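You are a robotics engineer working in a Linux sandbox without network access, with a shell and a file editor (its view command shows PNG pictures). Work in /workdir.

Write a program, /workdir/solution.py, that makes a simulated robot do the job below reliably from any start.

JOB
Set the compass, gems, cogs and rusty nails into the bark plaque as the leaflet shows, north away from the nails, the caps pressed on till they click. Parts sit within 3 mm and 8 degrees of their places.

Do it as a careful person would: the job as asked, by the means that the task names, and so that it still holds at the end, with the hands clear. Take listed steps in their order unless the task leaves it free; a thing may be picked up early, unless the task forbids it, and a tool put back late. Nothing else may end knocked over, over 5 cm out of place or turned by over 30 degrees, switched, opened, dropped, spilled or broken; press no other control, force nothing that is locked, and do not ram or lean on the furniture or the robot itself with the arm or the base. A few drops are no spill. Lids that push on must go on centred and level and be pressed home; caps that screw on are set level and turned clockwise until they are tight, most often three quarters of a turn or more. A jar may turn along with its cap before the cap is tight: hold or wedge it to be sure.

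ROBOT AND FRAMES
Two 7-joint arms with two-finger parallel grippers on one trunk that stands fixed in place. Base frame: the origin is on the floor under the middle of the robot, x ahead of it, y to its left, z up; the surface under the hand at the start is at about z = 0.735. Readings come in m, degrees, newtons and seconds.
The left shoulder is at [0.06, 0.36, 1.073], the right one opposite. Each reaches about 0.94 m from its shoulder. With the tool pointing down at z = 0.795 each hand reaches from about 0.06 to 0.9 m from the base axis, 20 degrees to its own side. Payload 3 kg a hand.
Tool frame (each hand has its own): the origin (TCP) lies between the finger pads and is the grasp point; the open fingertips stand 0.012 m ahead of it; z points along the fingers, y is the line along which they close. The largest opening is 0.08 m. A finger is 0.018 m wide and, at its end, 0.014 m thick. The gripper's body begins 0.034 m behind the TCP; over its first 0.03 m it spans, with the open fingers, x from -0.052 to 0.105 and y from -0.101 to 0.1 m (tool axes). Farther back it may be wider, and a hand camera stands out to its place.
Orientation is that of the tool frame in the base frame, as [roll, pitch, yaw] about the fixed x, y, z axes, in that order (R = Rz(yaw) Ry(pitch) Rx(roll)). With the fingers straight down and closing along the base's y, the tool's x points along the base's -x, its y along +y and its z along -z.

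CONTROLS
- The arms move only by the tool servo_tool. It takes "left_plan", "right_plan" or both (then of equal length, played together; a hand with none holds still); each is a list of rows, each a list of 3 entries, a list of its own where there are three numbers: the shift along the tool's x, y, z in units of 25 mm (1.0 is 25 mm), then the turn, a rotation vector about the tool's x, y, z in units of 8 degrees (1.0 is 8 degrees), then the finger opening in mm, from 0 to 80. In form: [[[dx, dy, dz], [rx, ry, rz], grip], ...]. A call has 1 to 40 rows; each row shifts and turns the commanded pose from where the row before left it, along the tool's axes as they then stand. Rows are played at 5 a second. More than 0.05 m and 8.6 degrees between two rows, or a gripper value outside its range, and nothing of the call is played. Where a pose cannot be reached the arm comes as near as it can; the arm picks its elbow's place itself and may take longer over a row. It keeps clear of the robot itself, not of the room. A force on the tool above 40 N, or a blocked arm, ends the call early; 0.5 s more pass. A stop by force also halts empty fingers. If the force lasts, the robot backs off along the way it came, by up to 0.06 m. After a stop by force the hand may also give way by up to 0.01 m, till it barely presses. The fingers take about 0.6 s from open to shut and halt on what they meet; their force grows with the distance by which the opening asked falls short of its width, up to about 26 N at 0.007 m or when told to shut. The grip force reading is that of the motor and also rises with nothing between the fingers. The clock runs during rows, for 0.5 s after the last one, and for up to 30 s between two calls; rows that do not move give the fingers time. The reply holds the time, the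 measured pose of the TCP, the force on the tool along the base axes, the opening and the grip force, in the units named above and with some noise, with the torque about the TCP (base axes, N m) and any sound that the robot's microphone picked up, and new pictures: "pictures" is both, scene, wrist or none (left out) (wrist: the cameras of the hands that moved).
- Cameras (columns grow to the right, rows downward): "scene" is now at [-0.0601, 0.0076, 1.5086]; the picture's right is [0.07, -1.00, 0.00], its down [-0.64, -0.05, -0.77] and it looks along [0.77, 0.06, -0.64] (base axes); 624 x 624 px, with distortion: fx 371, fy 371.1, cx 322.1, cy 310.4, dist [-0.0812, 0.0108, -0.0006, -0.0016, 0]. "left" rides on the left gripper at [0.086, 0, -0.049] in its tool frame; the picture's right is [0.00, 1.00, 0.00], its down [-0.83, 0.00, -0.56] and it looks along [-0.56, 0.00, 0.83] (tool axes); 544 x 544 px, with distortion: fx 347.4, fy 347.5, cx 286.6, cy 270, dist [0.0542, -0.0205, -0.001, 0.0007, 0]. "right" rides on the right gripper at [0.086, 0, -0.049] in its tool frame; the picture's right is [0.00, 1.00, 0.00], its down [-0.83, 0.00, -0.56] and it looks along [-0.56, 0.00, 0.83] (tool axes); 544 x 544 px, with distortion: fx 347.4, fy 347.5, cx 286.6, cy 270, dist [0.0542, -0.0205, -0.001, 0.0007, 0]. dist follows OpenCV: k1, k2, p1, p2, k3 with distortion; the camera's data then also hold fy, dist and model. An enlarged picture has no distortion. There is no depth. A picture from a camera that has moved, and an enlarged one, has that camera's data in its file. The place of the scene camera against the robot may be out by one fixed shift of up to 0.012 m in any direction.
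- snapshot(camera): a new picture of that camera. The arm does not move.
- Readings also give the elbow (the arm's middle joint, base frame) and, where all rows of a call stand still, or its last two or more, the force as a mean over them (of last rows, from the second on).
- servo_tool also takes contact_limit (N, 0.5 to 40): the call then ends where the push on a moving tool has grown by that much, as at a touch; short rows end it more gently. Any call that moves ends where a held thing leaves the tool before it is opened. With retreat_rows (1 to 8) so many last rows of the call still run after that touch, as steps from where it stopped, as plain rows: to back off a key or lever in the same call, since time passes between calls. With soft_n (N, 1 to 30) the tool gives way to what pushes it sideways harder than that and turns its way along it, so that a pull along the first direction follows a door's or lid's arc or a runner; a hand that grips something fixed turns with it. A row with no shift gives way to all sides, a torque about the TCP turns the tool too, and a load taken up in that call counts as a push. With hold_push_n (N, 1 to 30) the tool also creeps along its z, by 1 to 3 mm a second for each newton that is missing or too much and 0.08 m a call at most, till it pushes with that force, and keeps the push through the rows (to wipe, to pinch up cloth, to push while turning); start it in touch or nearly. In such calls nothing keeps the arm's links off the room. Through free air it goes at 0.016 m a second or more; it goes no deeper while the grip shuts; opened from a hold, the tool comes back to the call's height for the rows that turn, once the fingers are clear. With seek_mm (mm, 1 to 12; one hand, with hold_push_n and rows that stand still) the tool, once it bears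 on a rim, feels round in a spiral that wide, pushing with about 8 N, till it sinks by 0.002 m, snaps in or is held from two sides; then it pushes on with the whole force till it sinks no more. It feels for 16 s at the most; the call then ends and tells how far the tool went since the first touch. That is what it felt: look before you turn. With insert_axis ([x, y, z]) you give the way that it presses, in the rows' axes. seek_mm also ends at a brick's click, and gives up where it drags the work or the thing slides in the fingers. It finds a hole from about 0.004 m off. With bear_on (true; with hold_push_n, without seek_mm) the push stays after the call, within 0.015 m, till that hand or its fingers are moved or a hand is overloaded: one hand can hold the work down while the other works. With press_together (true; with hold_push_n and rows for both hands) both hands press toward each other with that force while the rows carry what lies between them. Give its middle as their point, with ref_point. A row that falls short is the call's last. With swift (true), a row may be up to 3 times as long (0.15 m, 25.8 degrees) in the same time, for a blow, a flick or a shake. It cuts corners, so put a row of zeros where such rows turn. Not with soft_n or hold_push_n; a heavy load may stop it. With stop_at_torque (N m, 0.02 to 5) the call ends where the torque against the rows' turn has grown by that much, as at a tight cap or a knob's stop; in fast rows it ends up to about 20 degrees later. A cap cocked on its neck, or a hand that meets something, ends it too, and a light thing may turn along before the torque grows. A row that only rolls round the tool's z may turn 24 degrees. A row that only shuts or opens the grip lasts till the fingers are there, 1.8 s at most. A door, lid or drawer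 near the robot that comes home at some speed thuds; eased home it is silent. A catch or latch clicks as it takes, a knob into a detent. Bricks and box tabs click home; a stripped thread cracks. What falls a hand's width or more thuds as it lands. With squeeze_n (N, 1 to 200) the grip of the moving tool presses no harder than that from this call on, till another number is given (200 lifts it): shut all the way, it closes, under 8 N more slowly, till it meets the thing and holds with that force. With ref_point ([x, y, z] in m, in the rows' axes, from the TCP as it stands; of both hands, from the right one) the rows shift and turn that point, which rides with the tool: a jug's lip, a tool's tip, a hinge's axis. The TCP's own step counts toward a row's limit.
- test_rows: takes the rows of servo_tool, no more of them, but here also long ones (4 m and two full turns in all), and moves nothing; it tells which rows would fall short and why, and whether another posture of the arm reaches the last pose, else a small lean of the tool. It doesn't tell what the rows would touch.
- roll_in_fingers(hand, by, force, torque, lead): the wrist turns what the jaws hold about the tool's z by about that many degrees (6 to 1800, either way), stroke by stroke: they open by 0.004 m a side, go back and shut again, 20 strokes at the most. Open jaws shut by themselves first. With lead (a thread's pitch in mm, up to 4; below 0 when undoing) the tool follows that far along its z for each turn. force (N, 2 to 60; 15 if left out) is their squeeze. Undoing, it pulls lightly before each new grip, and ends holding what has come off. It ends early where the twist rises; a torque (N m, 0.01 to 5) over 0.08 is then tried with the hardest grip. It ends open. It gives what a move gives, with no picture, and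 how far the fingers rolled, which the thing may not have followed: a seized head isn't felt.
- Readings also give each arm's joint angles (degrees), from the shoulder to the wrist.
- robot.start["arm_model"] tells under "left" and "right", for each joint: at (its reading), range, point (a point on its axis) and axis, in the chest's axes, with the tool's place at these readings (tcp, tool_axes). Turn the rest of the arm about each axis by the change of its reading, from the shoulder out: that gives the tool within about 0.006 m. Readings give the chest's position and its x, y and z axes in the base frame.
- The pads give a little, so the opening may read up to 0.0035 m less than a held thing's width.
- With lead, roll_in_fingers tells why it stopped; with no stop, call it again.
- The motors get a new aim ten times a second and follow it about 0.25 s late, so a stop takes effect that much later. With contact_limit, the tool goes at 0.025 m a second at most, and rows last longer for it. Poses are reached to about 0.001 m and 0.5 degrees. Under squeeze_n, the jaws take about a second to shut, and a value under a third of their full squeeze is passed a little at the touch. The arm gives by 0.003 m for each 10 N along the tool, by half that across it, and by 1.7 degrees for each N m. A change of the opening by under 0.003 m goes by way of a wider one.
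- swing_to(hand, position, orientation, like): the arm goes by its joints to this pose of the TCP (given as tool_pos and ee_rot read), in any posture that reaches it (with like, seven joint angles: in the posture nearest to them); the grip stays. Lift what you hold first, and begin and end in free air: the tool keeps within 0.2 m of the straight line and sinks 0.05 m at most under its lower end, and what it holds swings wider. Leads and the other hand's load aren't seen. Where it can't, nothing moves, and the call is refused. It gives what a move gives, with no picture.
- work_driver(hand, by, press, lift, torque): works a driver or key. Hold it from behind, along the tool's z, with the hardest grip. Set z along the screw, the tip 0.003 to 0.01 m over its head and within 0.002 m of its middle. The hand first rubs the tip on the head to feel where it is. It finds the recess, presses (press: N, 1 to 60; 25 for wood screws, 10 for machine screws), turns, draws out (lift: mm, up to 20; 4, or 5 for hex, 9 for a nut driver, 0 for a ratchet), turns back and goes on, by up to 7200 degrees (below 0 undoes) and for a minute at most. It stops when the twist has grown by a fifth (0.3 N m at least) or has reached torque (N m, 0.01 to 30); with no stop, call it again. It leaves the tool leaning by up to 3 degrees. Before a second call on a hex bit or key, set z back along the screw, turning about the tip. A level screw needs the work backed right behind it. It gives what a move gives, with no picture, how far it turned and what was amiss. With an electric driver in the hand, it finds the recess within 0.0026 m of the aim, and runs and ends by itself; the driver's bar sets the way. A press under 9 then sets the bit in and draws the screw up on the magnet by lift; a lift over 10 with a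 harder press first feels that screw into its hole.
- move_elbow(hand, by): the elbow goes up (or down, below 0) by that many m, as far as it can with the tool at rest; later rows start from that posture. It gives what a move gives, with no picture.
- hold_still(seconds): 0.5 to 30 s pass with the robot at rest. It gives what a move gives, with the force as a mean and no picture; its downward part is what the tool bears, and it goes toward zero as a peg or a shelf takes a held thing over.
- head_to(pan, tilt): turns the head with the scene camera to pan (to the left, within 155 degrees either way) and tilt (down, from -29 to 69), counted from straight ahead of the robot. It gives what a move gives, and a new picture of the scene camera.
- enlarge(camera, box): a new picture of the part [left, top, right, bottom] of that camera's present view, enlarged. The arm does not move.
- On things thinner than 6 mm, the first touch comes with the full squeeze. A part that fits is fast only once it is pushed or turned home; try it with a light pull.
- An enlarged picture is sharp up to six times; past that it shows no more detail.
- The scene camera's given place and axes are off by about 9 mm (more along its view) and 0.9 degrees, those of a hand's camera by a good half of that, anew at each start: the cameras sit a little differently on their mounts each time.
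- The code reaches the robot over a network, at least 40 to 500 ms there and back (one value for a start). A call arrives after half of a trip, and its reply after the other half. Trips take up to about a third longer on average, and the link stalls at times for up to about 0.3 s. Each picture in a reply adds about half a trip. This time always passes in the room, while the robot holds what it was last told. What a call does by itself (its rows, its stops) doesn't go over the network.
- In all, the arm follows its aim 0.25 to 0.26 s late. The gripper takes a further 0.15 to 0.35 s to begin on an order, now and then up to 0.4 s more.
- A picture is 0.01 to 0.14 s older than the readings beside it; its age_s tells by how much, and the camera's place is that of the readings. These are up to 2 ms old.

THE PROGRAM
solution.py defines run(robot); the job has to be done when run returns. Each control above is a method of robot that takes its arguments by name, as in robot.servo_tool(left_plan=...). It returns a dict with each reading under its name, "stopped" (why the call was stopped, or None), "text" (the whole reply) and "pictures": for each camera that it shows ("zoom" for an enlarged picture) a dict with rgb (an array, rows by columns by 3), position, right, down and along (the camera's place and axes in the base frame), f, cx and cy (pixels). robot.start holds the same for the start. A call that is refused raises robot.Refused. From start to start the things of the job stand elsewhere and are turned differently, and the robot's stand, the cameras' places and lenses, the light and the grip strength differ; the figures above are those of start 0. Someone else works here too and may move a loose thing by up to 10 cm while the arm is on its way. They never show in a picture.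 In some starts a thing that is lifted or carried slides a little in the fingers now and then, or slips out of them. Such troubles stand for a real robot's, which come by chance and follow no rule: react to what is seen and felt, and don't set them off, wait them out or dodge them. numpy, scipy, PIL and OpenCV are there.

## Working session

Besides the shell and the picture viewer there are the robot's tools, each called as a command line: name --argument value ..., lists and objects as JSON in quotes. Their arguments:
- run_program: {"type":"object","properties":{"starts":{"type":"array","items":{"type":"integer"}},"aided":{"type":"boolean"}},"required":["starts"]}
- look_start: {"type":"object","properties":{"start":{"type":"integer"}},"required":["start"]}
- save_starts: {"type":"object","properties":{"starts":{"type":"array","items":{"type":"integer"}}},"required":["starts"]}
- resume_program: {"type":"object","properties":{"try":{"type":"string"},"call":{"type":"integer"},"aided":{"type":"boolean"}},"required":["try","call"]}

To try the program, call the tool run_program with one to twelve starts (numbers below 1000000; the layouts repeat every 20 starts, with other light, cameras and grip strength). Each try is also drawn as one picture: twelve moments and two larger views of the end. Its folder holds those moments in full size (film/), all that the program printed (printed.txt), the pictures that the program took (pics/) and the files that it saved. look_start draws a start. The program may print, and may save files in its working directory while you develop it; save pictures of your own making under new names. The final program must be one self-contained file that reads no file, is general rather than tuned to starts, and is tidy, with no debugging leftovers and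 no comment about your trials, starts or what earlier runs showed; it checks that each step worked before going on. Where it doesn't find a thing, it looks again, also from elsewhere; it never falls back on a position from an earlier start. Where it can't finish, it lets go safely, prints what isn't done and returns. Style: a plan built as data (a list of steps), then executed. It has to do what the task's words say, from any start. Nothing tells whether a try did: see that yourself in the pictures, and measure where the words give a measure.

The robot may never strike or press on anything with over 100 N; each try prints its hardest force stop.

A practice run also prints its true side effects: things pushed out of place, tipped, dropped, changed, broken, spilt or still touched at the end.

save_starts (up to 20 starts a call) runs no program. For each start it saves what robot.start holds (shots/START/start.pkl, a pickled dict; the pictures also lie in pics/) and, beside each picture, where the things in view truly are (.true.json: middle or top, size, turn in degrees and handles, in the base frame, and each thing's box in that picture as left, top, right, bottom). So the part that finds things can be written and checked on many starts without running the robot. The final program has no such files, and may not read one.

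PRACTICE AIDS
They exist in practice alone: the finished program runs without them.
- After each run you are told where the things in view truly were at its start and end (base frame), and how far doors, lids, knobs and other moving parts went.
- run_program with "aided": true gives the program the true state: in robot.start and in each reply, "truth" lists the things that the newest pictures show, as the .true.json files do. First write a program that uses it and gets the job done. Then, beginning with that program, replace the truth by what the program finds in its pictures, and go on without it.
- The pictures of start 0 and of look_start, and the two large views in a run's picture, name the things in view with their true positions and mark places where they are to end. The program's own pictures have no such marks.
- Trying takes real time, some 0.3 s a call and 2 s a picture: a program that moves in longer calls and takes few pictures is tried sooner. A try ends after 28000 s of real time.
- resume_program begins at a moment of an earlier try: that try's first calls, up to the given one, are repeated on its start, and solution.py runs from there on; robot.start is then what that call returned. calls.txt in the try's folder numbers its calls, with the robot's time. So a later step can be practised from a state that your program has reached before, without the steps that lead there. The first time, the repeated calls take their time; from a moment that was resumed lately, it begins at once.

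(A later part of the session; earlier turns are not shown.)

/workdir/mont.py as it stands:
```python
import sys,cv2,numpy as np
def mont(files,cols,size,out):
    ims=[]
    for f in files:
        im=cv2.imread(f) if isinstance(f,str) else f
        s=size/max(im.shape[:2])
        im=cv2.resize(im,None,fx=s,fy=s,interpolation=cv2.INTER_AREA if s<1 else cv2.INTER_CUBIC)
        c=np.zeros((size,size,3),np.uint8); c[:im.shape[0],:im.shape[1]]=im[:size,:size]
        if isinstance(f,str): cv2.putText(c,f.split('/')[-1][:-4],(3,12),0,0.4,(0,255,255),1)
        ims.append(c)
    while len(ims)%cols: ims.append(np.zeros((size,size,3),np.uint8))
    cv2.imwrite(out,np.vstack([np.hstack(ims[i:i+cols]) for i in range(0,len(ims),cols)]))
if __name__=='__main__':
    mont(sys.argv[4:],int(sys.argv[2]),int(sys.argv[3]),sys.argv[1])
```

```bash
cd /workdir; cat src/4_room.py src/6_grips.py
```

```text
# ----------------------------------------------------------------------------------- obstacles

@dataclass
class Block:
    """A box whose upright edges are rounded; a cylinder if they are rounded all the way."""
    pose: np.ndarray
    half: tuple
    rounding: float = 0

    def covers(self, points):
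        """Whether the points lie over or under it, if it stands square."""
        return (abs(np.asarray(points)[..., :2] - self.pose[:2, 3]) < self.half[:2]).all(-1)


def slab(x, y, top):
    """A block on the table, between the x and y limits in mm."""
    return Block(shift(np.mean(x) * MM, np.mean(y) * MM, top - 0.1), (np.ptp(x) * MM / 2, np.ptp(y) * MM / 2, 0.1))


def cylinder(pose, radius, height):
    return Block(pose, (radius, radius, height / 2), radius)


WORK_BOARD = slab((-145, 155), (-370, 370), BOARD)
PLAQUE = slab((-110, 110), (-59, 59), 0)
RACK = slab((-40, 96), (145, 255), RACK_TOP)
FIXTURES = [
    slab((-900, 900), (-1500, 1500), TABLE), WORK_BOARD, PLAQUE,
    slab((-124, 124), (-18, 18), -8 * MM), slab((-18, 18), (-71, 71), -8 * MM),     # cleats
    slab((-40, 96), (145, 155), RACK_TOP), slab((-40, 96), (245, 255), RACK_TOP),   # rails of the nail rack
    slab((-150, 175), (408, 660), 48 * MM), slab((-110, 140), (440, 630), 75 * MM),  # washing basket
    slab((-150, 250), (-700, -398), 5 * MM),                                        # folded shirts
] + [cylinder(shift(*pin, PIN_TOP / 2), 2.5 * MM, PIN_TOP) for pin in PINS]
LEAFLET_SLOPE = 30


def find_leaflet(view):
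    """The leaflet, which leans back from the dark line at its foot."""
    line = grid(3 * MM, np.linspace(-0.12, 0.12, 60), MM)
    feet = [turn("z", yaw) @ shift(x, 0, TABLE) for yaw in np.arange(-6, 6, 0.5)
            for x in np.arange(0.16, 0.21, 0.5 * MM)]
    light = view.sample(view.tones[..., 0], np.array([apply(foot, line) for foot in feet]))
    foot = feet[np.median(light, axis=1).argmin()]
    return Block(foot @ turn("y", LEAFLET_SLOPE) @ shift(0.05, 0, 0.15), (0.05, 0.31, 0.16))


@cache
def hand_points(opening):
    """Points on the hand in the tool's frame, and how many of the first are on the fingers; opening in mm."""
    finger = [grid(np.linspace(-9, 9, 5), np.linspace(0, 14, 4), (-6, 0, 4, 8, 12)),
              grid((-10, 0, 10), (12, 20), -15), grid((-10.5, 0, 10.5), (11, 18, 26), (-24, -32))]
    finger = np.vstack(finger) + (0, opening / 2, 0)
    body = [grid(np.linspace(-x, x, count), np.linspace(-102, 102, 19), z)
            for x, count, z in ((20, 5, -34), (26, 2, -55), (32, 2, -90))]
    body += [grid((-52, -41, -30), (-18, 0, 18), (-45, -65, -86))]      # the box on its back, then the camera
    body += [grid(x, (-13, 0, 13), z) for x, z in ((74, -48), (86, -49), (96, -55), (107, -64), (112, -85))]
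    body += [ring(radius, z=z, count=16) for radius, z in ((48, -110), (75, -135), (75, -200), (75, -270))]
    return np.vstack([finger, finger * (1, -1, 1), *body]) * MM, 2 * len(finger)


class Room:
    """Measures gaps to a set of blocks and parts. Height over a level top counts fourfold."""

    def __init__(self, fixtures, parts):
        blocks = fixtures + [block for part in parts for block in part.blocks]
        poses = np.array([inverse(block.pose) for block in blocks])
        self.axes = np.float32(poses[:, :3, :3].transpose(1, 0, 2))
        self.offsets = np.float32(poses[:, :3, 3].T[..., None])
        self.rounding = np.float32([[block.rounding] for block in blocks])
        self.half = np.float32([block.half for block in blocks]).T[..., None]
        self.stretch = np.float32(np.where(abs(poses[:, 2, 2:3]) > 0.98, 4, 1))

    def gaps(self, points):
        x, y, z = abs(self.axes @ np.float32(points.T) + self.offsets) - self.half
        x, y, z = x + self.rounding, y + self.rounding, z * self.stretch
        flat = np.hypot(np.maximum(x, 0), np.maximum(y, 0)) + np.minimum(np.maximum(x, y), 0) - self.rounding
        return (np.hypot(np.maximum(flat, 0), np.maximum(z, 0)) + np.minimum(np.maximum(flat, z), 0)).min(0)

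    def hand_gap(self, tool, opening):
        """The least gap round the hand, less an allowance for all but the fingers."""
        points, count = hand_points(round(opening / MM))
        fingers, body = (gaps.min() for gaps in np.split(self.gaps(apply(tool, points)), [count]))
        return min(fingers, body - np.clip(body / 3, 0, 3 * MM))

    def hidden_share(self, points, eye):
        along = np.geomspace(0.01, 1, 24)[:, None, None]
        gaps = self.gaps((points + along * (eye - points)).reshape(-1, 3))
        return (gaps.reshape(len(along), -1).min(0) < 0).mean()


def supports(kind, x, y):
    """The heights at which such a part may rest at this place."""
    if kind is NAIL and RACK.covers((x, y)):
        return RACK_TOP, RACK_NOTCH
    if PLAQUE.covers((x, y)):
        return (0, -NAIL.radius) if kind is NAIL else (0,)
    return (BOARD if WORK_BOARD.covers((x, y)) else TABLE),


# -------------------------------------------------------------------------------- choosing grips

RELEASE = 6 * MM            # by how much the fingers open to let go
TOO_COSTLY = 20
FREE_SPOTS = sorted([(x, y) for x in (-0.11, -0.07, -0.03, 0.01, 0.05) for y in np.arange(-0.32, 0.33, 0.04)]
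                    + [(-0.22, y) for y in np.arange(-0.2, 0.21, 0.05)], key=lambda spot: abs(spot[1]))


@dataclass(eq=False)
class Grip:
    arm: Arm
    tool: np.ndarray        # where the tool takes the part
    hold: np.ndarray        # the part's pose in the tool's frame
    style: tuple            # equal for grips that differ only by a turn about the part's axis
    opening: float = 0
    release: np.ndarray = None  # where the tool lets go

    def resembles(self, other):
        near = distance(self.tool, other.tool) < 0.013 and twist_angle(self.tool, other.tool) < 12
        return near and self.arm is other.arm


def cheapest_first(options, expand, limit=TOO_COSTLY):
    """Yields (cost, result) in rising order, given (cost, option) in rising order.

    expand(option) gives pairs of added cost and result; it is only called when that may matter.
    """
    waiting, serial = [], itertools.count()
    for cost, option in itertools.chain(options, [(limit, None)]):
        while waiting and waiting[0][0] <= min(cost, limit):
            yield heapq.heappop(waiting)[::2]
        if cost >= limit:
            return
        for added, result in expand(option):
            heapq.heappush(waiting, (cost + added, next(serial), result))


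def crowding(gap):
    return TOO_COSTLY if gap < 0.7 * MM else 3 * max(1 - gap / (6 * MM), 0) ** 2


def width_across(kind, hold):
    """How far the fingers must open to clear the part on both sides."""
    return 2 * abs(apply(hold, kind.shells[0])[:, 1]).max()


@cache
def grip_shapes(kind):
    """(cost, style, tool pose in the part's frame) of the grips that close across the part's axis."""
    shoulder = kind.bodies[0][2][1] * MM
    line, shapes = grid(0, 0, np.arange(0.25 * MM, shoulder, 0.5 * MM) - kind.height / 2), []
    places = [(aside, 0) for aside in (0, -3, 3, -6, 6)]
    if kind is NAIL:
        places = [(0, along) for along in (0, -15, 15, -30, 30, -45, 45, -55, 55, -61, 61, 66)]
    for lean, back, (aside, along) in itertools.product(np.arange(-150, 151, 7.5), (0, 1.2, 2.5, 4, 6), places):
        tool = tool_pose((0, 0, along * MM), 0, lean) @ shift(aside * MM, 0, (kind.bite - back) * MM - FINGERTIP)
        x, _, z = apply(inverse(tool), line).T
        touching = ((abs(x) < 8 * MM) & (z < FINGERTIP - (MM if abs(lean) > 40 else 0))).sum() / 2
        if touching >= 4:
            cost = back / 3 + abs(aside) / 4 + abs(along) / 25 + max(6.5 - touching, 0) / 2
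            shapes.append((cost, (lean, back, aside + along), tool))
    return shapes


def grips(part, arms, rough=False):
    """Yields (cost, grip), cheapest first. arms maps each arm to what it costs to call on it.

    A rough grip takes a tumbled gem or cap from above in whatever way it lies.
    """
    kind = part.kind
    if rough:
        base = shift(*part.middle)
    elif part.tilt < 8 and kind is not NAIL:
        base = frame(part.middle, UP, part.pose[:3, 0])
    else:
        base = frame(part.middle, part.pose[:3, 2], UP)
    options = []
    for spin in range(0, 360, 18):
        spun = base @ turn("z", spin)
        if abs(spun[2, 1]) < 0.35:
            options += [(cost + abs(spun[2, 1]) * 8 + abs(abs(style[0]) - 90 * (kind is NAIL)) / 25, (spun, style, tool))
                        for cost, style, tool in grip_shapes(kind) if spun[2, :3] @ tool[:3, 2] < -0.64]

    def with_arms(option):
        spun, style, tool = option
        tool = spun @ tool
        for arm, cost in arms.items():
            swing = abs(arm.coordinates(tool)[3] - yaws[arm])
            yield cost + arm.strain(tool) + swing / 500, Grip(arm, tool, inverse(tool) @ part.pose, style)

    yaws = {arm: arm.coordinates(arm.aim)[3] for arm in arms}
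    return cheapest_first(by_cost(options), with_arms)


def fitting(kind, room, grip):
    """Yields the added cost and the grip with the best opening at which the hand gets to the part."""
    way = [grip.tool, grip.tool @ shift(0, 0, -0.012), grip.tool @ shift(0, 0, -0.03), shift(0, 0, 0.012) @ grip.tool]
    options = []
    for spare, cost in ((8 * MM, 0), (4 * MM, 1)):
        opening, gap = width_across(kind, grip.hold) + spare, 1
        for tool in way:
            if gap > 0:
                gap = min(gap, room.hand_gap(tool, opening))
        options.append((cost + crowding(gap), replace(grip, opening=opening)))
        if options[-1][0] < 1:
            break
    yield min(options, key=lambda option: option[0])


def release_cost(kind, grip, tool, room):
    cost = grip.arm.strain(tool)
    if cost < TOO_COSTLY:
        cost += crowding(room.hand_gap(tool, width_across(kind, grip.hold) + RELEASE))
    return cost


def seatings(kind, seat, grip, room):
    """(cost, tool pose), cheapest first, of the ways to let the part go in or just over its seat."""
    if kind is NAIL:
        level = frame(seat[:3, 3], seat[:3, 2], UP) @ inverse(frame((0, 0, 0), UP, -grip.hold[2, :3]))
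        goals = [(drop / 4 - 1, shift(0, 0, drop * MM) @ level) for drop in (4, 5, 6.5, 8, 10)]
    else:
        goals = [(0, seat @ turn("z", spin)) for spin in np.arange(0, 360, kind.period or 18)]
        if kind is not CAP:
            fingertips = apply(seat @ inverse(grip.hold), hand_points(round(2 * kind.radius / MM))[0])[:, 2].min()
            drop = np.clip(1.5 * MM - fingertips, 0, 2.5 * MM)
            goals = [(drop / MM, raised(goal, drop)) for _, goal in goals]
    tools = [(cost, goal @ inverse(grip.hold)) for cost, goal in goals]
    lean = angle(-UP, tools[0][1][:3, 2])
    options = [(cost + (max(lean - 15, 0) / 10) ** 2 + release_cost(kind, grip, tool, room), tool)
               for cost, tool in tools if lean < 34]
    return by_cost(option for option in options if option[0] < TOO_COSTLY)


def free_spots(part, room):
    """(cost, place) of the best few places with room all round to put the part down."""
    reach = grid(0, np.linspace(-1, 1, 11), 0) * part.kind.size if part.kind is NAIL else ring(part.kind.radius, count=12)
    spots = []
    for x, y in FREE_SPOTS:
        level, *others = {supports(CAP, x + dx, y + dy)[0] for dx, dy, _ in reach * 1.2}
        if level < 0 and not others and room.gaps(reach + (x, y, level + 7.5 * MM)).min() > 0.024:
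            far = np.hypot(x + 0.15, y) * 6 + np.linalg.norm((x, y) - part.middle[:2]) * 2
            spots.append((far + (level == TABLE) * 0.6, np.array([x, y, level])))
    return by_cost(spots)[:3]


def set_downs(kind, grip, spots, room, on_side=False):
    """(cost, tool pose), cheapest first, of a few ways to put the part down level or on its side."""
    options = []
    for lean in np.arange(-30, 46, 7.5):
        tilt = Part(kind, tool_pose((0, 0, 0), 0, lean) @ grip.hold).tilt
        off = abs(tilt - 90) * 1.2 if on_side else tilt
        if off > (8 if kind is NAIL else 35):
            continue
        for yaw in range(0, 360, 30):
            tool = tool_pose((0, 0, 0), yaw, lean)
            pose = tool @ grip.hold
            if kind is not NAIL or abs(pose[0, 2]) < 0.1:
                cost = (off / 20) ** 2 + (lean / 35) ** 2 + twist_angle(pose, turn("z", -90)) / 60 * (kind.period == 360)
                options += [(cost + far, shift(*(place + UP * kind.depth(pose) - pose[:3, 3])) @ tool)
                            for far, place in spots]

    def with_room(tool):
        cost = release_cost(kind, grip, tool, room)
        if on_side and cost < TOO_COSTLY:       # the next grip will come slantwise over its top
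            pose = tool @ grip.hold
            slantwise = tool_pose(pose[:3, 3], heading(pose[:3, 2]), 48) @ shift(0, 0, -FINGERTIP)
            cost += release_cost(kind, grip, raised(slantwise, 2 * MM), room)
        yield cost, tool

    return list(itertools.islice(cheapest_first(by_cost(options), with_room), 4))


def shoves(part, arms, room):
    """Yields (arm, start, end) for shut fingers to push a cornered part to where it can be gripped."""
    kind = part.kind
    shell = apply(part.pose, np.vstack(kind.shells)) - part.middle
    ways = np.outer((1, -1), unit(part.pose[:3, 2] * (1, 1, 0))) if kind is NAIL else ring(1, count=16)
    for length, way in itertools.product((0.01, 0.025, 0.05, 0.08), ways):
        track = part.middle + np.outer(np.linspace(0.3, 1, 8), way * length)
        if kind is not NAIL and room.gaps(track).min() < 0.6 * kind.radius:
            continue
        options = []
        for yaw, lean, depth in itertools.product(range(0, 360, 90), (0, -15, 15, 22.5, 30), (2 * MM, -1.5 * MM)):
            tool = tool_pose((0, 0, 0), heading(way) + yaw, lean)
            tips = apply(tool, grid((-9, 9), (-14, 14), (6, 12)) * MM)
            tool[:3, 3] = (part.middle + way * ((shell @ way).min() - (tips @ way).max())
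                           - UP * (depth + tips[:, 2].min()) - np.cross(UP, way) * (tips.mean(0) @ np.cross(UP, way)))
            path = [shift(*way * run) @ tool for run in np.linspace(-3 * MM, length, 8)]
            cost = abs(lean) / 20 + (depth < 0) + crowding(min(room.hand_gap(pose, 0) for pose in path))
            options += [(cost + toll + arm.strain(path[0]), arm, path[0], path[-1]) for arm, toll in arms.items()]
        options = by_cost(option for option in options if option[0] < TOO_COSTLY)
        moved = Part(kind, shift(*way * length) @ part.pose)
        if options and any(cheapest_first(grips(moved, arms, kind.domed), partial(fitting, kind, room), 7)):
            yield from (option[1:] for option in options[:3])
```

```bash
cd /workdir; cat src/5_arm.py
```

```text
# ---------------------------------------------------------------------------- cameras and arms

HAND_CAMERA = shift(0.086, 0, -0.0498) @ turn("xyz", (-34.25, 0, 90))
FINGERTIP = 12 * MM
ARM_LENGTH, WRIST_OFFSET, HAND_LENGTH = 0.719, 0.088, 0.207
CALIBRATION_POSES = ((-0.07, -0.09, 0.15, 0, 0), (-0.02, 0.06, 0.13, -20, 10),     # x, y, z, yaw, lean
                     (0, -0.08, 0.12, 90, -10), (-0.02, 0, 0.14, 170, 10))


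def tool_pose(position, yaw=0.0, lean=0.0, roll=0.0):
    """Fingers down. At yaw 0 the camera looks north; a positive lean raises it."""
    return make_pose(turn("ZYX", (yaw, lean, roll))[:3, :3] * (-1, 1, -1), position)


def tool_angles(tool):
    return Rotation.from_matrix(tool[:3, :3] * (-1, 1, -1)).as_euler("ZYX", degrees=True)


def stated_pose(picture):
    return frame(picture["position"], picture["along"], picture["right"])


class Camera:
    """A camera on a carrier: the head or a tool."""

    def __init__(self, robot, name, mount):
        self.robot, self.name, self.mount = robot, name, mount
        self.lens = robot.start["pictures"].get(name) or robot.snapshot(camera=name)["pictures"][name]
        self.carrier = stated_pose(self.lens)       # in the base frame
        self.plaque = np.eye(4)                     # in the base frame
        self.gain = np.ones(3)

    @property
    def pose(self):
        return inverse(self.plaque) @ self.carrier @ self.mount

    def picture(self, points):
        """An enlarged picture that holds these points."""
        lens, size = self.lens, len(self.lens["rgb"])
        local = apply(inverse(self.pose), points)
        flat = np.clip(local[:, :2] / np.maximum(local[:, 2:], 0.02), -1.2, 1.2)
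        pixels = flat * (1 + lens["dist"][0] * (flat ** 2).sum(1, keepdims=True)) * lens["f"]
        pixels = np.clip(pixels + (lens["cx"], lens["cy"]), 0, size)
        side = int(np.clip(np.ptp(pixels, axis=0).max(), size / 6, size))
        left, top = (int(v) for v in np.clip((pixels.min(0) + pixels.max(0) - side) / 2, 0, size - side))
        return self.robot.enlarge(camera=self.name, box=[left, top, left + side, top + side])["pictures"]["zoom"]

    def view(self, middle, radius):
        around = middle + ring(radius, count=8) @ frame(middle, middle - self.pose[:3, 3], self.pose[:3, 0])[:3, :3].T
        return View(self.picture(around), self.pose, self.gain)

    def plaque_shot(self):
        return self.picture(grid((-0.11, 0.115), (-0.08, 0.08), 0)), self.carrier

    def calibrate(self, shots, plaque_leeway, mount_leeway):
        """Tells whether the shots agree on where the plaque is, and if so learns from them."""
        plaque, mount, gain, agreement = calibrate(shots, self.plaque, self.mount, plaque_leeway, mount_leeway)
        if agreement > 0.72:
            self.plaque, self.mount, self.gain = plaque, mount, gain
        return agreement > 0.72


class Arm:
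    def __init__(self, robot, side):
        self.robot, self.side = robot, side
        self.inward = 1 if side == "right" else -1
        self.camera = Camera(robot, side, HAND_CAMERA)
        self.shoulder = np.add(robot.start["arm_model"][side]["point"][0], robot.start["chest position"])
        self.heard, self.rest_joints = "", None
        self.read(robot.start)
        self.commanded = self.camera.carrier        # in the base frame
        self.opening = min(self.width, 0.08)

    def read(self, reply):
        self.camera.carrier = shift(*reply[f"{self.side}_tool_pos"]) @ turn("xyz", reply[f"{self.side}_ee_rot"])
        self.width = reply[f"{self.side}_gripper_width"]
        self.joints = np.array(reply[f"{self.side}_joint angles"])
        self.heard += str(reply.get("heard", ""))

    @property
    def clicked(self):
        return "snap" in self.heard or "click" in self.heard

    @property
    def at(self):
        return inverse(self.camera.plaque) @ self.camera.carrier

    @property
    def aim(self):
        return inverse(self.camera.plaque) @ self.commanded

    def wrist(self, tool):
        """From the shoulder to the wrist."""
        return apply(tool, (0, 0, -HAND_LENGTH)) - apply(inverse(self.camera.plaque), self.shoulder)

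    def easy_yaw(self, tool):
        """The yaw at which the last joint stands in the middle of its range."""
        return heading(self.wrist(tool)) + 45 * self.inward

    def coordinates(self, tool):
        """Position, yaw, lean and roll, with the yaw counted the way that the wrist can turn."""
        yaw, lean, roll = tool_angles(tool)
        easy = self.easy_yaw(tool)
        return np.array([*tool[:3, 3], easy + wrap(yaw - easy), lean, roll])

    def slack(self, tool):
        """By how much the arm is short of being stretched out."""
        wrist = self.wrist(tool)
        along = wrist @ tool[:3, 2]
        return ARM_LENGTH - np.hypot(along, np.sqrt(wrist @ wrist - along ** 2) - WRIST_OFFSET)

    def strain(self, tool):
        """A cost that grows toward the limits of the arm's reach and of its wrist."""
        twist = abs(self.coordinates(tool)[3] - self.easy_yaw(tool))
        slack = self.slack(tool)
        return twist / 400 + max(twist - 135, 0) / 6 + (max(0.03 - slack, 0) * 55) ** 2 + 100 * (slack < 0 or twist > 162)

    def drawn_in(self, tool):
        """The pose moved toward the shoulder until it is within easy reach."""
        while self.slack(tool) < 0.025:
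            tool = shift(*unit(self.wrist(tool)[:2]) * -0.01) @ tool
        return tool

    def between(self, start, goal, stride, swing=8.0):
        a, b = self.coordinates(start), self.coordinates(goal)
        count = int(max(distance(start, goal) / stride, abs(b - a)[3:].sum() / swing)) + 1
        return [tool_pose(c[:3], *c[3:]) for c in np.linspace(a, b, count + 1)[1:]]

    def rows(self, poses):
        steps = [inverse(a) @ b for a, b in zip([self.aim] + poses, poses)]
        return [[(step[:3, 3] / 0.025).tolist(),
                 (Rotation.from_matrix(step[:3, :3]).as_rotvec(degrees=True) / 8).tolist(),
                 float(np.clip(self.opening / MM, 0, 80))] for step in steps]

    def path(self, goals, stride, swing=8.0):
        return [pose for a, b in zip([self.aim, *goals], goals) for pose in self.between(a, b, stride, swing)]

    def play(self, poses, **options):
        reply = self.robot.servo_tool(**{f"{self.side}_plan": self.rows(poses)}, **options)
        self.read(reply)
        pressing = np.linalg.norm(reply[f"{self.side}_ft_force"]) > 3.5 and not reply["stopped"]
        self.commanded = self.camera.plaque @ poses[-1] if pressing else self.camera.carrier
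        return reply["stopped"]

    def move(self, *goals, stride=0.045, rest=2):
        """Moves through free air and comes to rest, making up for a miss by a second, short move."""
        goal = goals[-1]
        for waypoints, allowed in ((goals, 3 * MM), ([goal], 8 * MM)):
            poses = self.path(waypoints, stride) + [goal] * rest
            for first in range(0, len(poses), 40):
                if stopped := self.play(poses[first:first + 40]):
                    raise Setback(f"the {self.side} arm {stopped}")
            if distance(self.at, goal) < allowed and twist_angle(self.at, goal) < 3:
                return
        raise Setback(f"the {self.side} arm fell short of its goal")

    def grip(self, opening):
        self.opening = opening
        self.play([self.aim] * 3)

    def creep(self, goal, limit=4.0, stride=2 * MM):
        """Moves slowly toward goal and tells whether a push of limit newtons stopped it."""
        return bool(self.play(self.path([goal], stride, 4)[:39] + [goal], contact_limit=limit))

    def ease_in(self, goal, stride):
        """Creeps to goal, once more if it grazes something just short of it, and tells how far off it stopped."""
        for _ in range(2):
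            if not self.creep(goal, 5, stride):
                return 0
            if distance(self.at, goal) > 6 * MM:
                break
        return distance(self.at, goal)

    def seek(self):
        """Feels round, pressing lightly, until what it holds sinks in."""
        self.play([self.aim] * 6, hold_push_n=5, seek_mm=3.5, insert_axis=(-self.aim[2, :3]).tolist())
        self.commanded = self.camera.carrier

    def route(self, start, goal, room, opening):
        """Waypoints up from start, across above everything in the way, and down to goal."""
        if distance(start, goal) < 0.03 and twist_angle(start, goal) < 15:
            return [goal]
        margin = min(0.015, room.hand_gap(start, opening), room.hand_gap(goal, opening)) - MM
        slack = min(0.008, self.slack(start), self.slack(goal)) - MM
        for height, back in ((0.05, 0), (0.08, 0), (0.08, 0.03), (0.13, 0), (0.13, 0.05), (0.18, 0.08), (0.24, 0.1)):
            over = [shift(-back, 0, max(height - pose[2, 3], 0)) @ pose for pose in (start, goal)]
            if all(self.slack(pose) > slack and room.hand_gap(pose, opening) > margin
                   for pose in self.between(*over, 0.02)):
                break
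        return [pose for pose, end in zip(over, (start, goal)) if distance(pose, end) > MM] + [goal]

    def reaches(self, *goals):
        for stride, swing in ((0.1, 25), (0.2, 50), (0.4, 90)):
            if len(poses := self.path(goals, stride, swing)) <= 40:
                break
        try:
            return "fall short" not in self.robot.test_rows(**{f"{self.side}_plan": self.rows(poses)})["text"]
        except self.robot.Refused:
            return False

    def travel(self, goal, room, **options):
        self.move(*self.route(self.aim, goal, room, max(self.width, self.opening)), **options)

    @property
    def rest_pose(self):
        return inverse(self.camera.plaque) @ tool_pose((0.42, -0.5 * self.inward, 1.03), 20 * self.inward)

    def park(self, room):
        """Goes out of the way, and back to its first posture there if the elbow has wandered."""
        if distance(self.aim, self.rest_pose) > 0.02:
            self.travel(self.rest_pose, room, rest=0)
        if abs(self.joints - self.rest_joints).max() > 25:
            rest = self.camera.plaque @ self.rest_pose
            angles = Rotation.from_matrix(rest[:3, :3]).as_euler("xyz", degrees=True)
            with suppress(self.robot.Refused):
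                self.read(self.robot.swing_to(hand=self.side, position=rest[:3, 3].tolist(),
                                              orientation=angles.tolist(), like=self.rest_joints.tolist()))
                self.commanded = self.camera.carrier

    def calibrate(self, plaque, room):
        """Looks at the plaque from four sides to learn where it is and how the camera sits on the hand."""
        self.camera.plaque = plaque
        for higher, swivel in ((0, 0), (0.02, -15), (0.01, 12)):
            shots = []
            for x, y, z, yaw, lean in CALIBRATION_POSES:
                tool = tool_pose((x, y * self.inward, z + higher), (yaw + swivel) * self.inward, lean)
                self.travel(self.drawn_in(tool), room, rest=3)
                shots.append(self.camera.plaque_shot())
            if self.camera.calibrate(shots, (0.02, 0.02, 2e-4, 1e-5, 1e-5, 0.05), np.repeat([0.006, 0.012], 3)):
                return self.camera.plaque
        raise Setback(f"the {self.side} camera cannot make out the plaque")

    def face(self, target, radius, room, earlier=(), reach=0.16):
        """Goes where the camera sees the target well, and from another side than the earlier views."""
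        probes = target + np.vstack([ring(0.7 * radius, count=6), [(0, 0, 0)]]) + (0, 0, 3 * MM)
        yaw_now, options = self.coordinates(self.aim)[3], []
        for yaw, (slant, lean), far in itertools.product(range(0, 360, 20), ((36, 0), (20, 0), (50, -12), (20, 20)),
                                                         (0, 0.05)):
            tool = tool_pose((0, 0, 0), yaw, lean)
            eye = target + apply(turn("ZY", (yaw, -slant)), UP * (reach + far))
            tool[:3, 3] = eye - apply(tool, self.camera.mount[:3, 3])
            cost = abs(slant - 36) / 50 + abs(lean) / 50 + 10 * far + self.strain(tool)
            cost += abs(self.coordinates(tool)[3] - yaw_now) / 200
            cost += sum(max(45 - angle(eye - target, view.eye - target), 0) / 12 for view in earlier)
            if tool[2, 3] > 0.04:
                options.append((cost + 5 * room.hidden_share(probes, eye), tool))
        clear = (tool for _, tool in by_cost(options) if room.hand_gap(tool, 0.08) > 0.012)
        for tool in itertools.islice(clear, 12):
            route = self.route(self.aim, tool, room, max(self.width, self.opening))
            if self.reaches(*route):
                return self.move(*route)
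        raise Setback(f"the {self.side} hand finds no place to look from")
```

```bash
cd /workdir; cat dev/rec.py; ls runs/026_start46 runs/026_start46/film; cat runs/026_start46/printed.txt | head -60; wc -l runs/026_start46/trace.txt
```

```text
# ======== DEV RECORDER
import pickle as _pk, time as _time, traceback as _tb, os as _os, sys as _sys
_LOG = {'views': [], 'calls': [], 'notes': []}
_F = [None]
np.set_printoptions(suppress=True, linewidth=200, precision=1)
def _p(*a):
    if _F[0] is None: _F[0] = open('trace.txt', 'w')
    print(*a, file=_F[0], flush=True)
class _Rec:
    def __init__(s, r): s._r = r; s.start = r.start; s.Refused = r.Refused; s.nz = 0; s.n = 0; s.truth = r.start.get('truth'); s.t = 0
    def __getattr__(s, n):
        f = getattr(s._r, n)
        def g(**k):
            s.n += 1
            d = f(**k)
            if d.get('truth') is not None: s.truth = d['truth']
            s.t = d.get('time_s', s.t)
            if n == 'enlarge': s.nz += 1
            ex = [l for l in d['text'].split('\n') if not l.startswith(('left_', 'right_', 'left j', 'right j', 'time', 'chest', 'head', 'every row', 'stops so far')) and 'times; it has' not in l]
            side = 'left' if 'left_plan' in k or k.get('hand') == 'left' else 'right'
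            if n in ('servo_tool', 'swing_to'):
                _p('   .', s.t, side[0], n[:2], len(k.get(side + '_plan', [])), {a: b for a, b in k.items() if 'plan' not in a}, d[side + '_tool_pos'], d[side + '_ee_rot'], 'w', d[side + '_gripper_width'], 'F', d[side + '_ft_force'], 'q', [round(q) for q in d[side + '_joint angles']], *ex)
            elif ex: _p('   .', n, *[e[:260] for e in ex])
            return d
        return g
_pic0 = Camera.picture
def _pic(self, points):
    p = _pic0(self, points)
    _LOG['views'].append(dict(i=self.robot.nz - 1, cam=self.name, carrier=self.carrier, mount=self.mount, plaque=self.plaque, gain=self.gain, f=p['f'], cx=p['cx'], cy=p['cy'], truth=self.robot.truth, tag=_TAG[0], t=self.robot.t, middle=np.mean(points, 0), by=[f.name for f in _tb.extract_stack()[-6:-1]]))
    return p
Camera.picture = _pic
_TAG = ['']

_NAMES={'bezel':BEZEL,'compass':COMPASS,'teal':TEAL_GEM,'orange':ORANGE_GEM,'large brass':LARGE_COG,'copper':MEDIUM_COG,'small steel':SMALL_COG,'dome cap':CAP,'nail':NAIL}
_TP=[None]
def _kind_of(n):
    for k,v in _NAMES.items():
        if k in n: return v
def _desc(p):
    if p is None: return 'None'
    r=_TAG[1]; s=f"{p.kind.name} {p.middle*1000} T{p.tilt:.0f} yaw{np.degrees(np.arctan2(p.pose[1,0],p.pose[0,0])) if p.kind is not NAIL else np.degrees(np.arctan2(p.pose[1,2],p.pose[0,2])):.0f} s{p.score:.2f}"
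    for t in r.truth or []:
        if t['name']=='bark plaque' and _TP[0] is None: _TP[0]=np.array([*t['centre'][:2],0.775])
    if _TP[0] is not None:
        c=[(np.linalg.norm(np.array(t['centre'])-_TP[0]-p.middle),i,t) for i,t in enumerate(r.truth or []) if 'centre' in t and _kind_of(t['name']) is p.kind]
        if c:
            t=min(c)[2]; s+=f" | err {(p.middle-np.array(t['centre'])+_TP[0])*1000} T{t.get('tilt')} yaw{t.get('yaw',t.get('turn'))}"
    return s
def _hook(cls,name,before=None,after=None):
    f=getattr(cls,name) if isinstance(cls,type) else cls[name]
    def g(*a,**k):
        t0=_time.process_time()
        if before: _p(f'> {name}',before(*a,**k))
        try: r=f(*a,**k)
        except Setback as e: _p(f'! {name}',e); raise
        if after: _p(f'< {name}',after(r,*a,**k),f'[{_time.process_time()-t0:.1f}s z{_TAG[1].nz-1}]')
        return r
    if isinstance(cls,type): setattr(cls,name,g)
    else: cls[name]=g
def _gd(g): return f"{g.arm.side} {g.arm.coordinates(g.tool)*[1000,1000,1000,1,1,1]} style {tuple(map(float,g.style))} open {g.opening*1000:.0f}"
_hook(Worker,'attempt',lambda s,st,h:f'======== {st.name} #{h} t={_TAG[1].t} call={_TAG[1].n}')
_hook(Worker,'choose',None,lambda r,*a:(_gd(r[0])+f' direct={r[1]}') if r else 'NONE')
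_hook(Worker,'shove',lambda s,p:'',lambda r,s,p:_desc(p))
_hook(Worker,'put_down',lambda s:'')
_hook(Worker,'let_go',lambda s:'')
_hook(Worker,'review',lambda s:'=========')
_hook(Worker,'insert',lambda s,st,t:str(s.arm.coordinates(t)*[1000,1000,1000,1,1,1]),lambda r,s,st,t:str(s.arm.coordinates(s.arm.at)*[1000,1000,1000,1,1,1]))
_hook(globals(),'survey',None,lambda r,*a:''.join('\n      '+_desc(p) for p in r))
_hook(globals(),'held_fit',None,lambda r,k,pose,tool,v:_desc(r)+f' moved {(inverse(tool)@r.pose-inverse(tool)@pose)[:3,3]*1000} {twist_angle(r.pose,pose):.1f}deg')
_hook(globals(),'seated_fit',None,lambda r,k,st,v:_desc(r)+f' off {(r.pose-st)[:3,3]*1000} ok={in_seat(r,st)}')
_hook(globals(),'plaque_drift',None,lambda r,*a:None if r is None else f'{r[:2,3]*1000} {np.degrees(r[1,0]):.2f}')
_ins0=Worker.inspect
_id0=identify
def _ins(self,guess,seat):
    global identify
    def idf(*a,**k):
        t0=_time.process_time();r=_id0(*a,**k);_p('  id',_desc(r),f'[{_time.process_time()-t0:.1f}s z{_TAG[1].nz-1}]');return r
    identify=idf
    try: return _ins0(self,guess,seat)
    finally: identify=_id0
Worker.inspect=_ins
_play0=Arm.play
def _play(self,poses,**k):
    r=_play0(self,poses,**k);_LOG['calls'].append((self.side,len(poses),k,r,self.at,self.aim));return r
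Arm.play=_play
_run0 = run
def run(robot):
    r = _Rec(robot); _LOG['robot'] = None; _TAG.append(r)
    try: _run0(r)
    except Exception: print(_tb.format_exc()); _p(_tb.format_exc())
    _pk.dump(_LOG, open('log.pkl', 'wb'))
    _p('END t', r.t, 'cpu', _time.process_time(), 'zooms', r.nz)
runs/026_start46:
calls.txt
film
film.png
log.pkl
pics
printed.txt
solution.py
trace.txt

runs/026_start46/film:
00_0s.png
01_40s.png
02_103s.png
03_149s.png
04_233s.png
05_334s.png
06_465s.png
07_654s.png
08_905s.png
09_1058s.png
10_1235s.png
11_1416s.png
compass into the bezel: the compass cannot be found
cap onto the pin of the small cog: the left hand finds no place to look from
cap onto the pin of the small cog: the left hand finds no place to look from
cap onto the pin of the small cog: the left hand finds no place to look from
cap onto the pin of the small cog: the left hand finds no place to look from
compass into the bezel: the left hand finds no place to look from
compass into the bezel: the left hand finds no place to look from
compass into the bezel: the left hand finds no place to look from
compass into the bezel: the left hand finds no place to look from
compass into the bezel: the left hand finds no place to look from
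compass into the bezel: the left hand finds no place to look from
compass into the bezel: the left hand finds no place to look from
compass into the bezel: the left hand finds no place to look from
compass into the bezel: the left hand finds no place to look from
compass into the bezel: the left hand finds no place to look from
compass into the bezel: the left hand finds no place to look from
compass into the bezel: the left hand finds no place to look from
compass into the bezel: the left hand finds no place to look from
compass into the bezel: the left hand finds no place to look from
compass into the bezel: the left hand finds no place to look from
compass into the bezel: the left hand finds no place to look from
compass into the bezel: the left hand finds no place to look from
compass into the bezel: the left hand finds no place to look from
compass into the bezel: the left hand finds no place to look from
compass into the bezel: the left hand finds no place to look from
compass into the bezel: the left hand finds no place to look from
compass into the bezel: the left hand finds no place to look from
compass into the bezel: the left hand finds no place to look from
compass into the bezel: the left hand finds no place to look from
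Not done: compass into the bezel
1127 runs/026_start46/trace.txt
```

```bash
cd /workdir/dev; cat lib.py exp.py z.py seg.sh t30.py; ls
```

```text
import glob,sys,types
m=types.ModuleType('sol');sys.modules['sol']=m
src=''.join(open(f).read() for f in sorted(glob.glob('/workdir/src/[0-9]_*.py')))
open('/tmp/sol_all.py','w').write(src)
exec(compile(src,'/tmp/sol_all.py','exec'),m.__dict__)
globals().update({k:v for k,v in m.__dict__.items() if not k.startswith('__')});sol=m
import pickle
np.set_printoptions(suppress=True,linewidth=200,precision=2)
"""exp.py run script: builds solution.py = program + recorder + restored calibration + script(w)"""
import sys,glob,pickle,numpy as np
L=pickle.load(open(f'/workdir/runs/{sys.argv[1]}/log.pkl','rb'))
cal={v['cam']:{k:np.array(v[k]).tolist() for k in ('plaque','mount','gain','carrier')} for v in L['views']}
import os
fs=sorted(glob.glob(f'/workdir/runs/{sys.argv[1]}/pics/*zoom.png'),key=lambda f:int(os.path.basename(f).split('_')[0]))
first=[(open(fs[v['i']],'rb').read().hex(),v['f'],v['cx'],v['cy']) for v in L['views'][2:6]] if '_FIRST' in open(sys.argv[2]).read() else []
src=''.join(open(f).read() for f in sorted(glob.glob('/workdir/src/[0-9]_*.py')))
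src+=f'''
_CAL={cal}
_FIRST={first}
{open(sys.argv[2]).read()}
def run(robot):
    robot.start.setdefault('pictures',{{}});robot.start['arm_model']={pickle.load(open('/workdir/shots/0/start.pkl','rb'))['arm_model']}
    robot.start.setdefault('chest position',[0,0,1.073])
    w=Worker(robot)
    for c in (w.head,*(a.camera for a in w.arms)):
        c.plaque,c.mount,c.gain=(np.array(_CAL[c.name][k]) for k in ('plaque','mount','gain'))
    w.head.carrier=np.array(_CAL['scene']['carrier'])
    for a in w.arms: a.rest_joints=np.array([-5,-26,-15,151,-8,54,-35.])
    w.bare_plaque=w.plaque_view()
    script(w)
'''+open('/workdir/dev/rec.py').read()
open('/workdir/solution.py','w').write(src)
import sys,glob,os,cv2,numpy as np
run=glob.glob(f'/workdir/runs/{sys.argv[1]}')[0];size=int(sys.argv[2])
fs=sorted(glob.glob(f'{run}/pics/*zoom.png'),key=lambda f:int(os.path.basename(f).split('_')[0]))
ims=[]
for i in sys.argv[3:]:
    im=cv2.resize(cv2.imread(fs[int(i)]),(size,size),interpolation=cv2.INTER_AREA);cv2.putText(im,i,(3,16),0,.55,(0,255,255),1);ims.append(im)
c=max(1,min(len(ims),1400//size))
while len(ims)%c: ims.append(ims[0]*0)
cv2.imwrite('/workdir/z.png',np.vstack([np.hstack(ims[i:i+c]) for i in range(0,len(ims),c)]))
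#!/bin/bash
# seg.sh run 'pattern' nlines [skip]
grep -A$3 -m1 -F "$2" /workdir/runs/$1/trace.txt | tail -n +${4:-1} | sed -E 's/ q \[[^]]*\]//; s/ +/ /g; s/contact_limit/cl/; s/\(right hand\)|\(left hand\)//; s/the force on the tool changed by as much as was asked.*/TOUCH/; s/.insert_axis.: \[[^]]*\]//' | cut -c1-190
from data import *
r='/workdir/runs/021_start30';L=load(r);tp=true_plaque(L)
V={v['i']:v for v in L['views']}
vs=[view(V[55]),view(V[56])]
p=identify(MEDIUM_COG,vs,np.array([-.164,-.047,-.036]),.021);print(p.middle*1000,p.score)
w=view(V[57])
q=refine(MEDIUM_COG,p.pose,vs+[w],LEVEL_DOUBT);print(q[:3,3]*1000,agreement(MEDIUM_COG,q,[w]))
a=identify(MEDIUM_COG,[w],p.middle,.01);print(a.middle*1000,a.score)
for i in (55,57): print(V[i]['cam'],(V[i]['plaque'][:3,3]-tp)*1000,heading(V[i]['plaque'][:3,0]))
cv2.imwrite('/workdir/z.png',np.hstack([draw(w,Part(MEDIUM_COG,q),None,400),draw(w,a,None,400)]))
H.npy
anom.py
ba.py
ba2.py
calfit.py
collect.py
cols.py
data.py
dims.py
dims2.py
dims3.py
e_cap.py
e_nail.py
e_probe.py
ed.py
exp.py
ik.py
lib.py
meas.py
mini.py
plq.py
rec.py
seg.sh
t21.py
t30.py
t4.py
t4b.py
t4c.py
tcal.py
tcal2.py
tcal3.py
tclose.py
tdrift.py
theld.py
tplan.py
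track.py
tseat.py
tspin.py
tsurvey.py
x5.npy
x5t.npy
z.py
```

```bash
cd /workdir/dev; cat data.py; grep -v '^   \.' ../runs/026_start46/trace.txt | cut -c1-150 | awk 'NR<=16 || (NR>44 && NR<100)'
```

```text
from lib import *
import glob,json,os
NAMES={'bezel':BEZEL,'compass':COMPASS,'teal':TEAL_GEM,'orange':ORANGE_GEM,'large brass':LARGE_COG,'copper':MEDIUM_COG,'small steel':SMALL_COG,'dome cap':CAP,'nail':NAIL}
def kind_of(n):
    for k,v in NAMES.items():
        if k in n: return v
def load(run):
    L=pickle.load(open(f'{run}/log.pkl','rb'));fs=sorted(glob.glob(f'{run}/pics/*zoom.png'),key=lambda f:int(os.path.basename(f).split('_')[0]))
    for v in L['views']: v['file']=fs[v['i']];v['run']=run
    if run.split('/')[-1][:3] in ('009','010'):
        for cam in ('scene','left','right'):
            vs=[v for v in L['views'] if v['cam']==cam]
            for v in vs: v['plaque'],v['mount'],v['gain']=vs[-1]['plaque'],vs[-1]['mount'],1
            g=colour_gain([view(v) for v in vs if v['tag'] in ('cal','headcal')])
            for v in vs: v['gain']=g
    return L
def view(v):
    p=dict(rgb=cv2.imread(v['file'])[...,::-1],f=v['f'],cx=v['cx'],cy=v['cy'])
    return View(p,inverse(v['plaque'])@v['carrier']@v['mount'],v['gain'])
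def true_plaque(L):
    for v in L['views']:
        for t in v['truth'] or []:
            if t['name']=='bark plaque': return np.array([*t['centre'][:2],0.775])
def all_truth(L):
    T={}
    for v in L['views']:
        for t in v['truth'] or []:
            if 'centre' in t and kind_of(t['name']): T.setdefault((t['name'],round(t['centre'][0]*50),round(t['centre'][1]*50)),t)
    return list(T.values())
RUNS=['/workdir/runs/009_start4','/workdir/runs/009_start6']+sorted(glob.glob('/workdir/runs/010_*'),key=lambda r:int(r.split('start')[1]))
def part_views():
    out=[]
    for r in RUNS:
        L=load(r);tp=true_plaque(L);g={}
        for v in L['views']:
            if v['tag'][:1]==('part',): g.setdefault(str(v['tag'][2]['centre']),[]).append(v)
        for vs in g.values():
            t=vs[0]['tag'][2]
            out.append(dict(run=r.split('start')[1],kind=kind_of(t['name']),t=t,c=np.array(t['centre'])-tp,vs=vs))
    return out
import sys; sys.path.append('/workdir')
from mont import mont
def draw(v,part,r=None,size=300,text=''):
    r=r or part.kind.size+0.01
    c=v.project(part.middle);h=r*v.scale(part.middle);s=size/2/h
    M=np.float32([[s,0,size/2-s*c[0]],[0,s,size/2-s*c[1]]])
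    im=cv2.warpAffine(np.clip(v.rgb*1.2,0,255).astype(np.uint8)[...,::-1],M,(size,size),flags=cv2.INTER_CUBIC)
    for x,y in v.project(part.kind.edges(part.pose,v.eye)[:,:3])*s+M[:,2]: cv2.circle(im,(round(x),round(y)),1,(255,0,255),-1)
    cv2.putText(im,text,(3,16),0,.55,(0,255,255),1);return im
< survey 
      nail [-19.8 199.5  -7. ] T0 yaw-90 s0.86 | err [ 0.2 -0.5  0. ] T0 yaw-90.0
      nail [ 28.2 199.7  -7. ] T1 yaw-89 s0.83 | err [ 0.2 -0.3  0. ] T0 yaw-90.0
      nail [ 76.3 199.8  -7. ] T0 yaw-90 s0.82 | err [ 0.3 -0.2 -0. ] T0 yaw-90.0
      brass bezel [ -20.6 -118.8  -15.7] T1 yaw-0 s0.83 | err [-0.6  0.2  0.3] T0 yaw117.0
      large cog [ -98.4 -276.6  -18.2] T1 yaw72 s0.79 | err [ 0.6  0.4 -0.2] T0 yaw72.0
      medium cog [-155.7   -4.5  -26.3] T37 yaw-19 s0.73 | err [ 0.3 -0.5 -0.3] T43 yaw-23.0
      teal gem [ 138.3 -190.1  -13.1] T0 yaw0 s0.78 | err [ 0.3  0.9 -0.1] T0 yaw53.0
      orange gem [ -30.6 -364.1  -13.1] T0 yaw0 s0.81 | err [ 0.4  0.9 -0.1] T0 yaw50.0
      small cog [ 118.7 -137.3  -18. ] T0 yaw33 s0.68 | err [-0.3  0.7  0. ] T0 yaw-7.0
      cap [131.1 265.7 -15.6] T0 yaw-0 s0.81 | err [ 0.1  0.7 -0.6] T0 yaw98.0
      cap [-154.3  -68.5  -33.6] T0 yaw0 s0.77 | err [ 0.7 -0.5 -0.6] T0 yaw99.0
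      cap [-115.5   43.9    9.7] T60 yaw68 s0.43 | err [ 39.5 111.9  42.7] T0 yaw99.0 [20.5s z13]
> attempt ======== teal gem into its pocket #0 t=52.4 call=28
  id teal gem [ 138.1 -190.6  -13.1] T0 yaw-0 s0.88 | err [ 0.1  0.4 -0.1] T0 yaw53.0 [0.1s z14]
  id teal gem [ 138.2 -190.7  -13.1] T0 yaw-0 s0.83 | err [ 0.2  0.3 -0.1] T0 yaw53.0 [0.9s z15]
< survey 
      nail [-19.8 199.5  -7. ] T0 yaw-90 s0.85 | err [ 0.2 -0.5  0. ] T0 yaw-90.0
      nail [ 28.2 199.8  -7. ] T0 yaw-89 s0.83 | err [ 0.2 -0.2  0. ] T0 yaw-90.0
      nail [ 73.2 198.5  -4. ] T0 yaw-89 s0.81 | err [-2.8 -1.5  3. ] T0 yaw-90.0
      large cog [ -98.4 -276.6  -18.1] T1 yaw73 s0.79 | err [ 0.6  0.4 -0.1] T0 yaw72.0
      medium cog [-154.1   -5.4  -28.9] T34 yaw-21 s0.71 | err [ 1.9 -1.4 -2.9] T43 yaw-23.0
      small cog [ 118.7 -137.3  -18. ] T0 yaw33 s0.68 | err [-0.3  0.7  0. ] T0 yaw-7.0
      cap [131.1 265.7 -15.6] T0 yaw-0 s0.82 | err [ 0.1  0.7 -0.6] T0 yaw98.0
      cap [-154.3  -68.5  -33.6] T0 yaw-0 s0.76 | err [ 0.7 -0.5 -0.6] T0 yaw99.0
      cap [160.4  94.3 -30.6] T63 yaw154 s0.45 | err [-1.6 -0.7  2.4] T89 yaw91.0 [23.6s z37]
< survey 
      nail [-19.8 199.5  -7. ] T0 yaw-90 s0.85 | err [ 0.2 -0.5 -0. ] T0 yaw-90.0
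      nail [ 28.3 199.8  -7. ] T1 yaw-89 s0.84 | err [ 0.3 -0.2  0. ] T0 yaw-90.0
      nail [ 76.3 199.9  -7. ] T0 yaw-90 s0.82 | err [ 0.3 -0.1  0. ] T0 yaw-90.0
      large cog [ -98.4 -276.6  -18.1] T1 yaw73 s0.79 | err [ 0.6  0.4 -0.1] T0 yaw72.0
      medium cog [-155.1   -5.2  -27. ] T38 yaw-21 s0.74 | err [ 0.9 -1.2 -1. ] T43 yaw-23.0
      small cog [ 118.5 -137.1  -18. ] T0 yaw-7 s0.71 | err [-0.5  0.9 -0. ] T0 yaw-7.0
      cap [131.  265.7 -15.6] T0 yaw-0 s0.81 | err [ 0.   0.7 -0.6] T0 yaw98.0
      cap [-154.3  -68.5  -33.6] T0 yaw-0 s0.76 | err [ 0.7 -0.5 -0.6] T0 yaw99.0
      cap [-451.8  366.1  -31.9] T105 yaw-82 s0.53 | err [-296.8  434.1    1.1] T0 yaw99.0 [16.9s z43]
< survey 
      compass [  21.5 -119.8   -2.4] T37 yaw90 s0.48 | err [-143.5  140.2   17.6] T42 yaw-35.0 [0.5s z44]
  id compass [  32.7 -111.3  -14.2] T0 yaw0 s0.00 | err [-132.3  148.7    5.8] T42 yaw-35.0 [0.9s z45]
< survey 
      compass [-153.5 -124.4   -2.4] T37 yaw90 s0.48 | err [-318.5  135.6   17.6] T42 yaw-35.0 [0.9s z46]
  id compass [-158.5 -141.7    0.9] T82 yaw-172 s0.49 | err [-323.5  118.3   20.9] T42 yaw-35.0 [1.4s z47]
  id compass [-158.5 -141.7    0.9] T82 yaw-172 s0.49 | err [-323.5  118.3   20.9] T42 yaw-35.0 [1.2s z48]
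  id compass [-140.6 -144.7    1.4] T62 yaw2 s0.47 | err [-305.6  115.3   21.4] T42 yaw-35.0 [1.3s z48]
  id compass [-155.8 -158.3  -17.5] T82 yaw-177 s0.29 | err [-320.8  101.7    2.5] T42 yaw-35.0 [5.3s z48]
< survey  [1.0s z49]
< survey  [0.1s z50]
< survey  [0.1s z51]
< survey  [0.1s z52]
< survey 
      compass [  81.1 -287.3   -1.3] T39 yaw-153 s0.47 | err [-83.9 -27.3  18.7] T42 yaw-35.0 [1.0s z53]
  id compass [ 110.8 -272.4  -14.2] T0 yaw0 s0.00 | err [-54.2 -12.4   5.8] T42 yaw-35.0 [0.7s z54]
< survey  [0.1s z55]
! attempt the compass cannot be found
> let_go 
> attempt ======== large cog onto its pin #0 t=309.8 call=166
  id large cog [ -98.4 -277.1  -18.2] T0 yaw72 s0.94 | err [ 0.6 -0.1 -0.2] T0 yaw72.0 [0.2s z56]
  id large cog [ -98.5 -277.1  -18.1] T0 yaw72 s0.76 | err [ 0.5 -0.1 -0.1] T0 yaw72.0 [2.8s z57]
< choose right [ -98.5 -277.1   -8.8  180.5    0.     0. ] style (0.0, 0.0, 0.0) open 52 direct=True [0.3s z57]
< held_fit large cog [ -97.9 -277.9   26.1] T0 yaw72 s0.91 | err [ 0.1 -0.9  0.1] T0 yaw72.0 moved [ 0.   0.1 -0.1] 0.1deg [0.3s z59]
< plaque_drift [0.5 0.3] -0.04 [0.0s z60]
> insert [ 8.8 28.2 13.7 17.8  0.2  0.3]
< held_fit large cog [ 7.4 28.5 41.1] T0 yaw-90 s0.90 | err [ 0.4 -0.5  0.1] T0 yaw-90.0 moved [-0. -0.  0.] 0.1deg [0.2s z61]
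< insert [ 8.7 29.3 13.2 17.6  0.3  0.4] [0.3s z61]
< seated_fit large cog [ 8.9 29.   4.2] T0 yaw-90 s0.91 | err [0.9 0.  0.2] T0 yaw-90.0 off [0.3 0.8 0.2] ok=True [0.1s z62]
> attempt ======== medium cog onto its pin #0 t=358.1 call=196
  id medium cog [-155.1   -4.5  -26.6] T43 yaw-23 s0.91 | err [ 0.9 -0.5 -0.6] T43 yaw-23.0 [1.6s z63]
  id medium cog [-155.3   -4.5  -26.3] T43 yaw-23 s0.92 | err [ 0.7 -0.5 -0.3] T43 yaw-23.0 [4.3s z64]
< choose right [-162.5   -4.5  -18.7  179.8   43.1   -0. ] style (0.0, 1.2, 0.0) open 42 direct=True [0.2s z64]
< held_fit medium cog [-156.    -4.8   17.9] T43 yaw-23 s0.92 | err [ 0.  -0.8 -0.1] T43 yaw-23.0 moved [-0.2  0.1  0.3] 0.3deg [0.3s z66]
< plaque_drift [0.5 0.7] -0.15 [0.0s z67]
```

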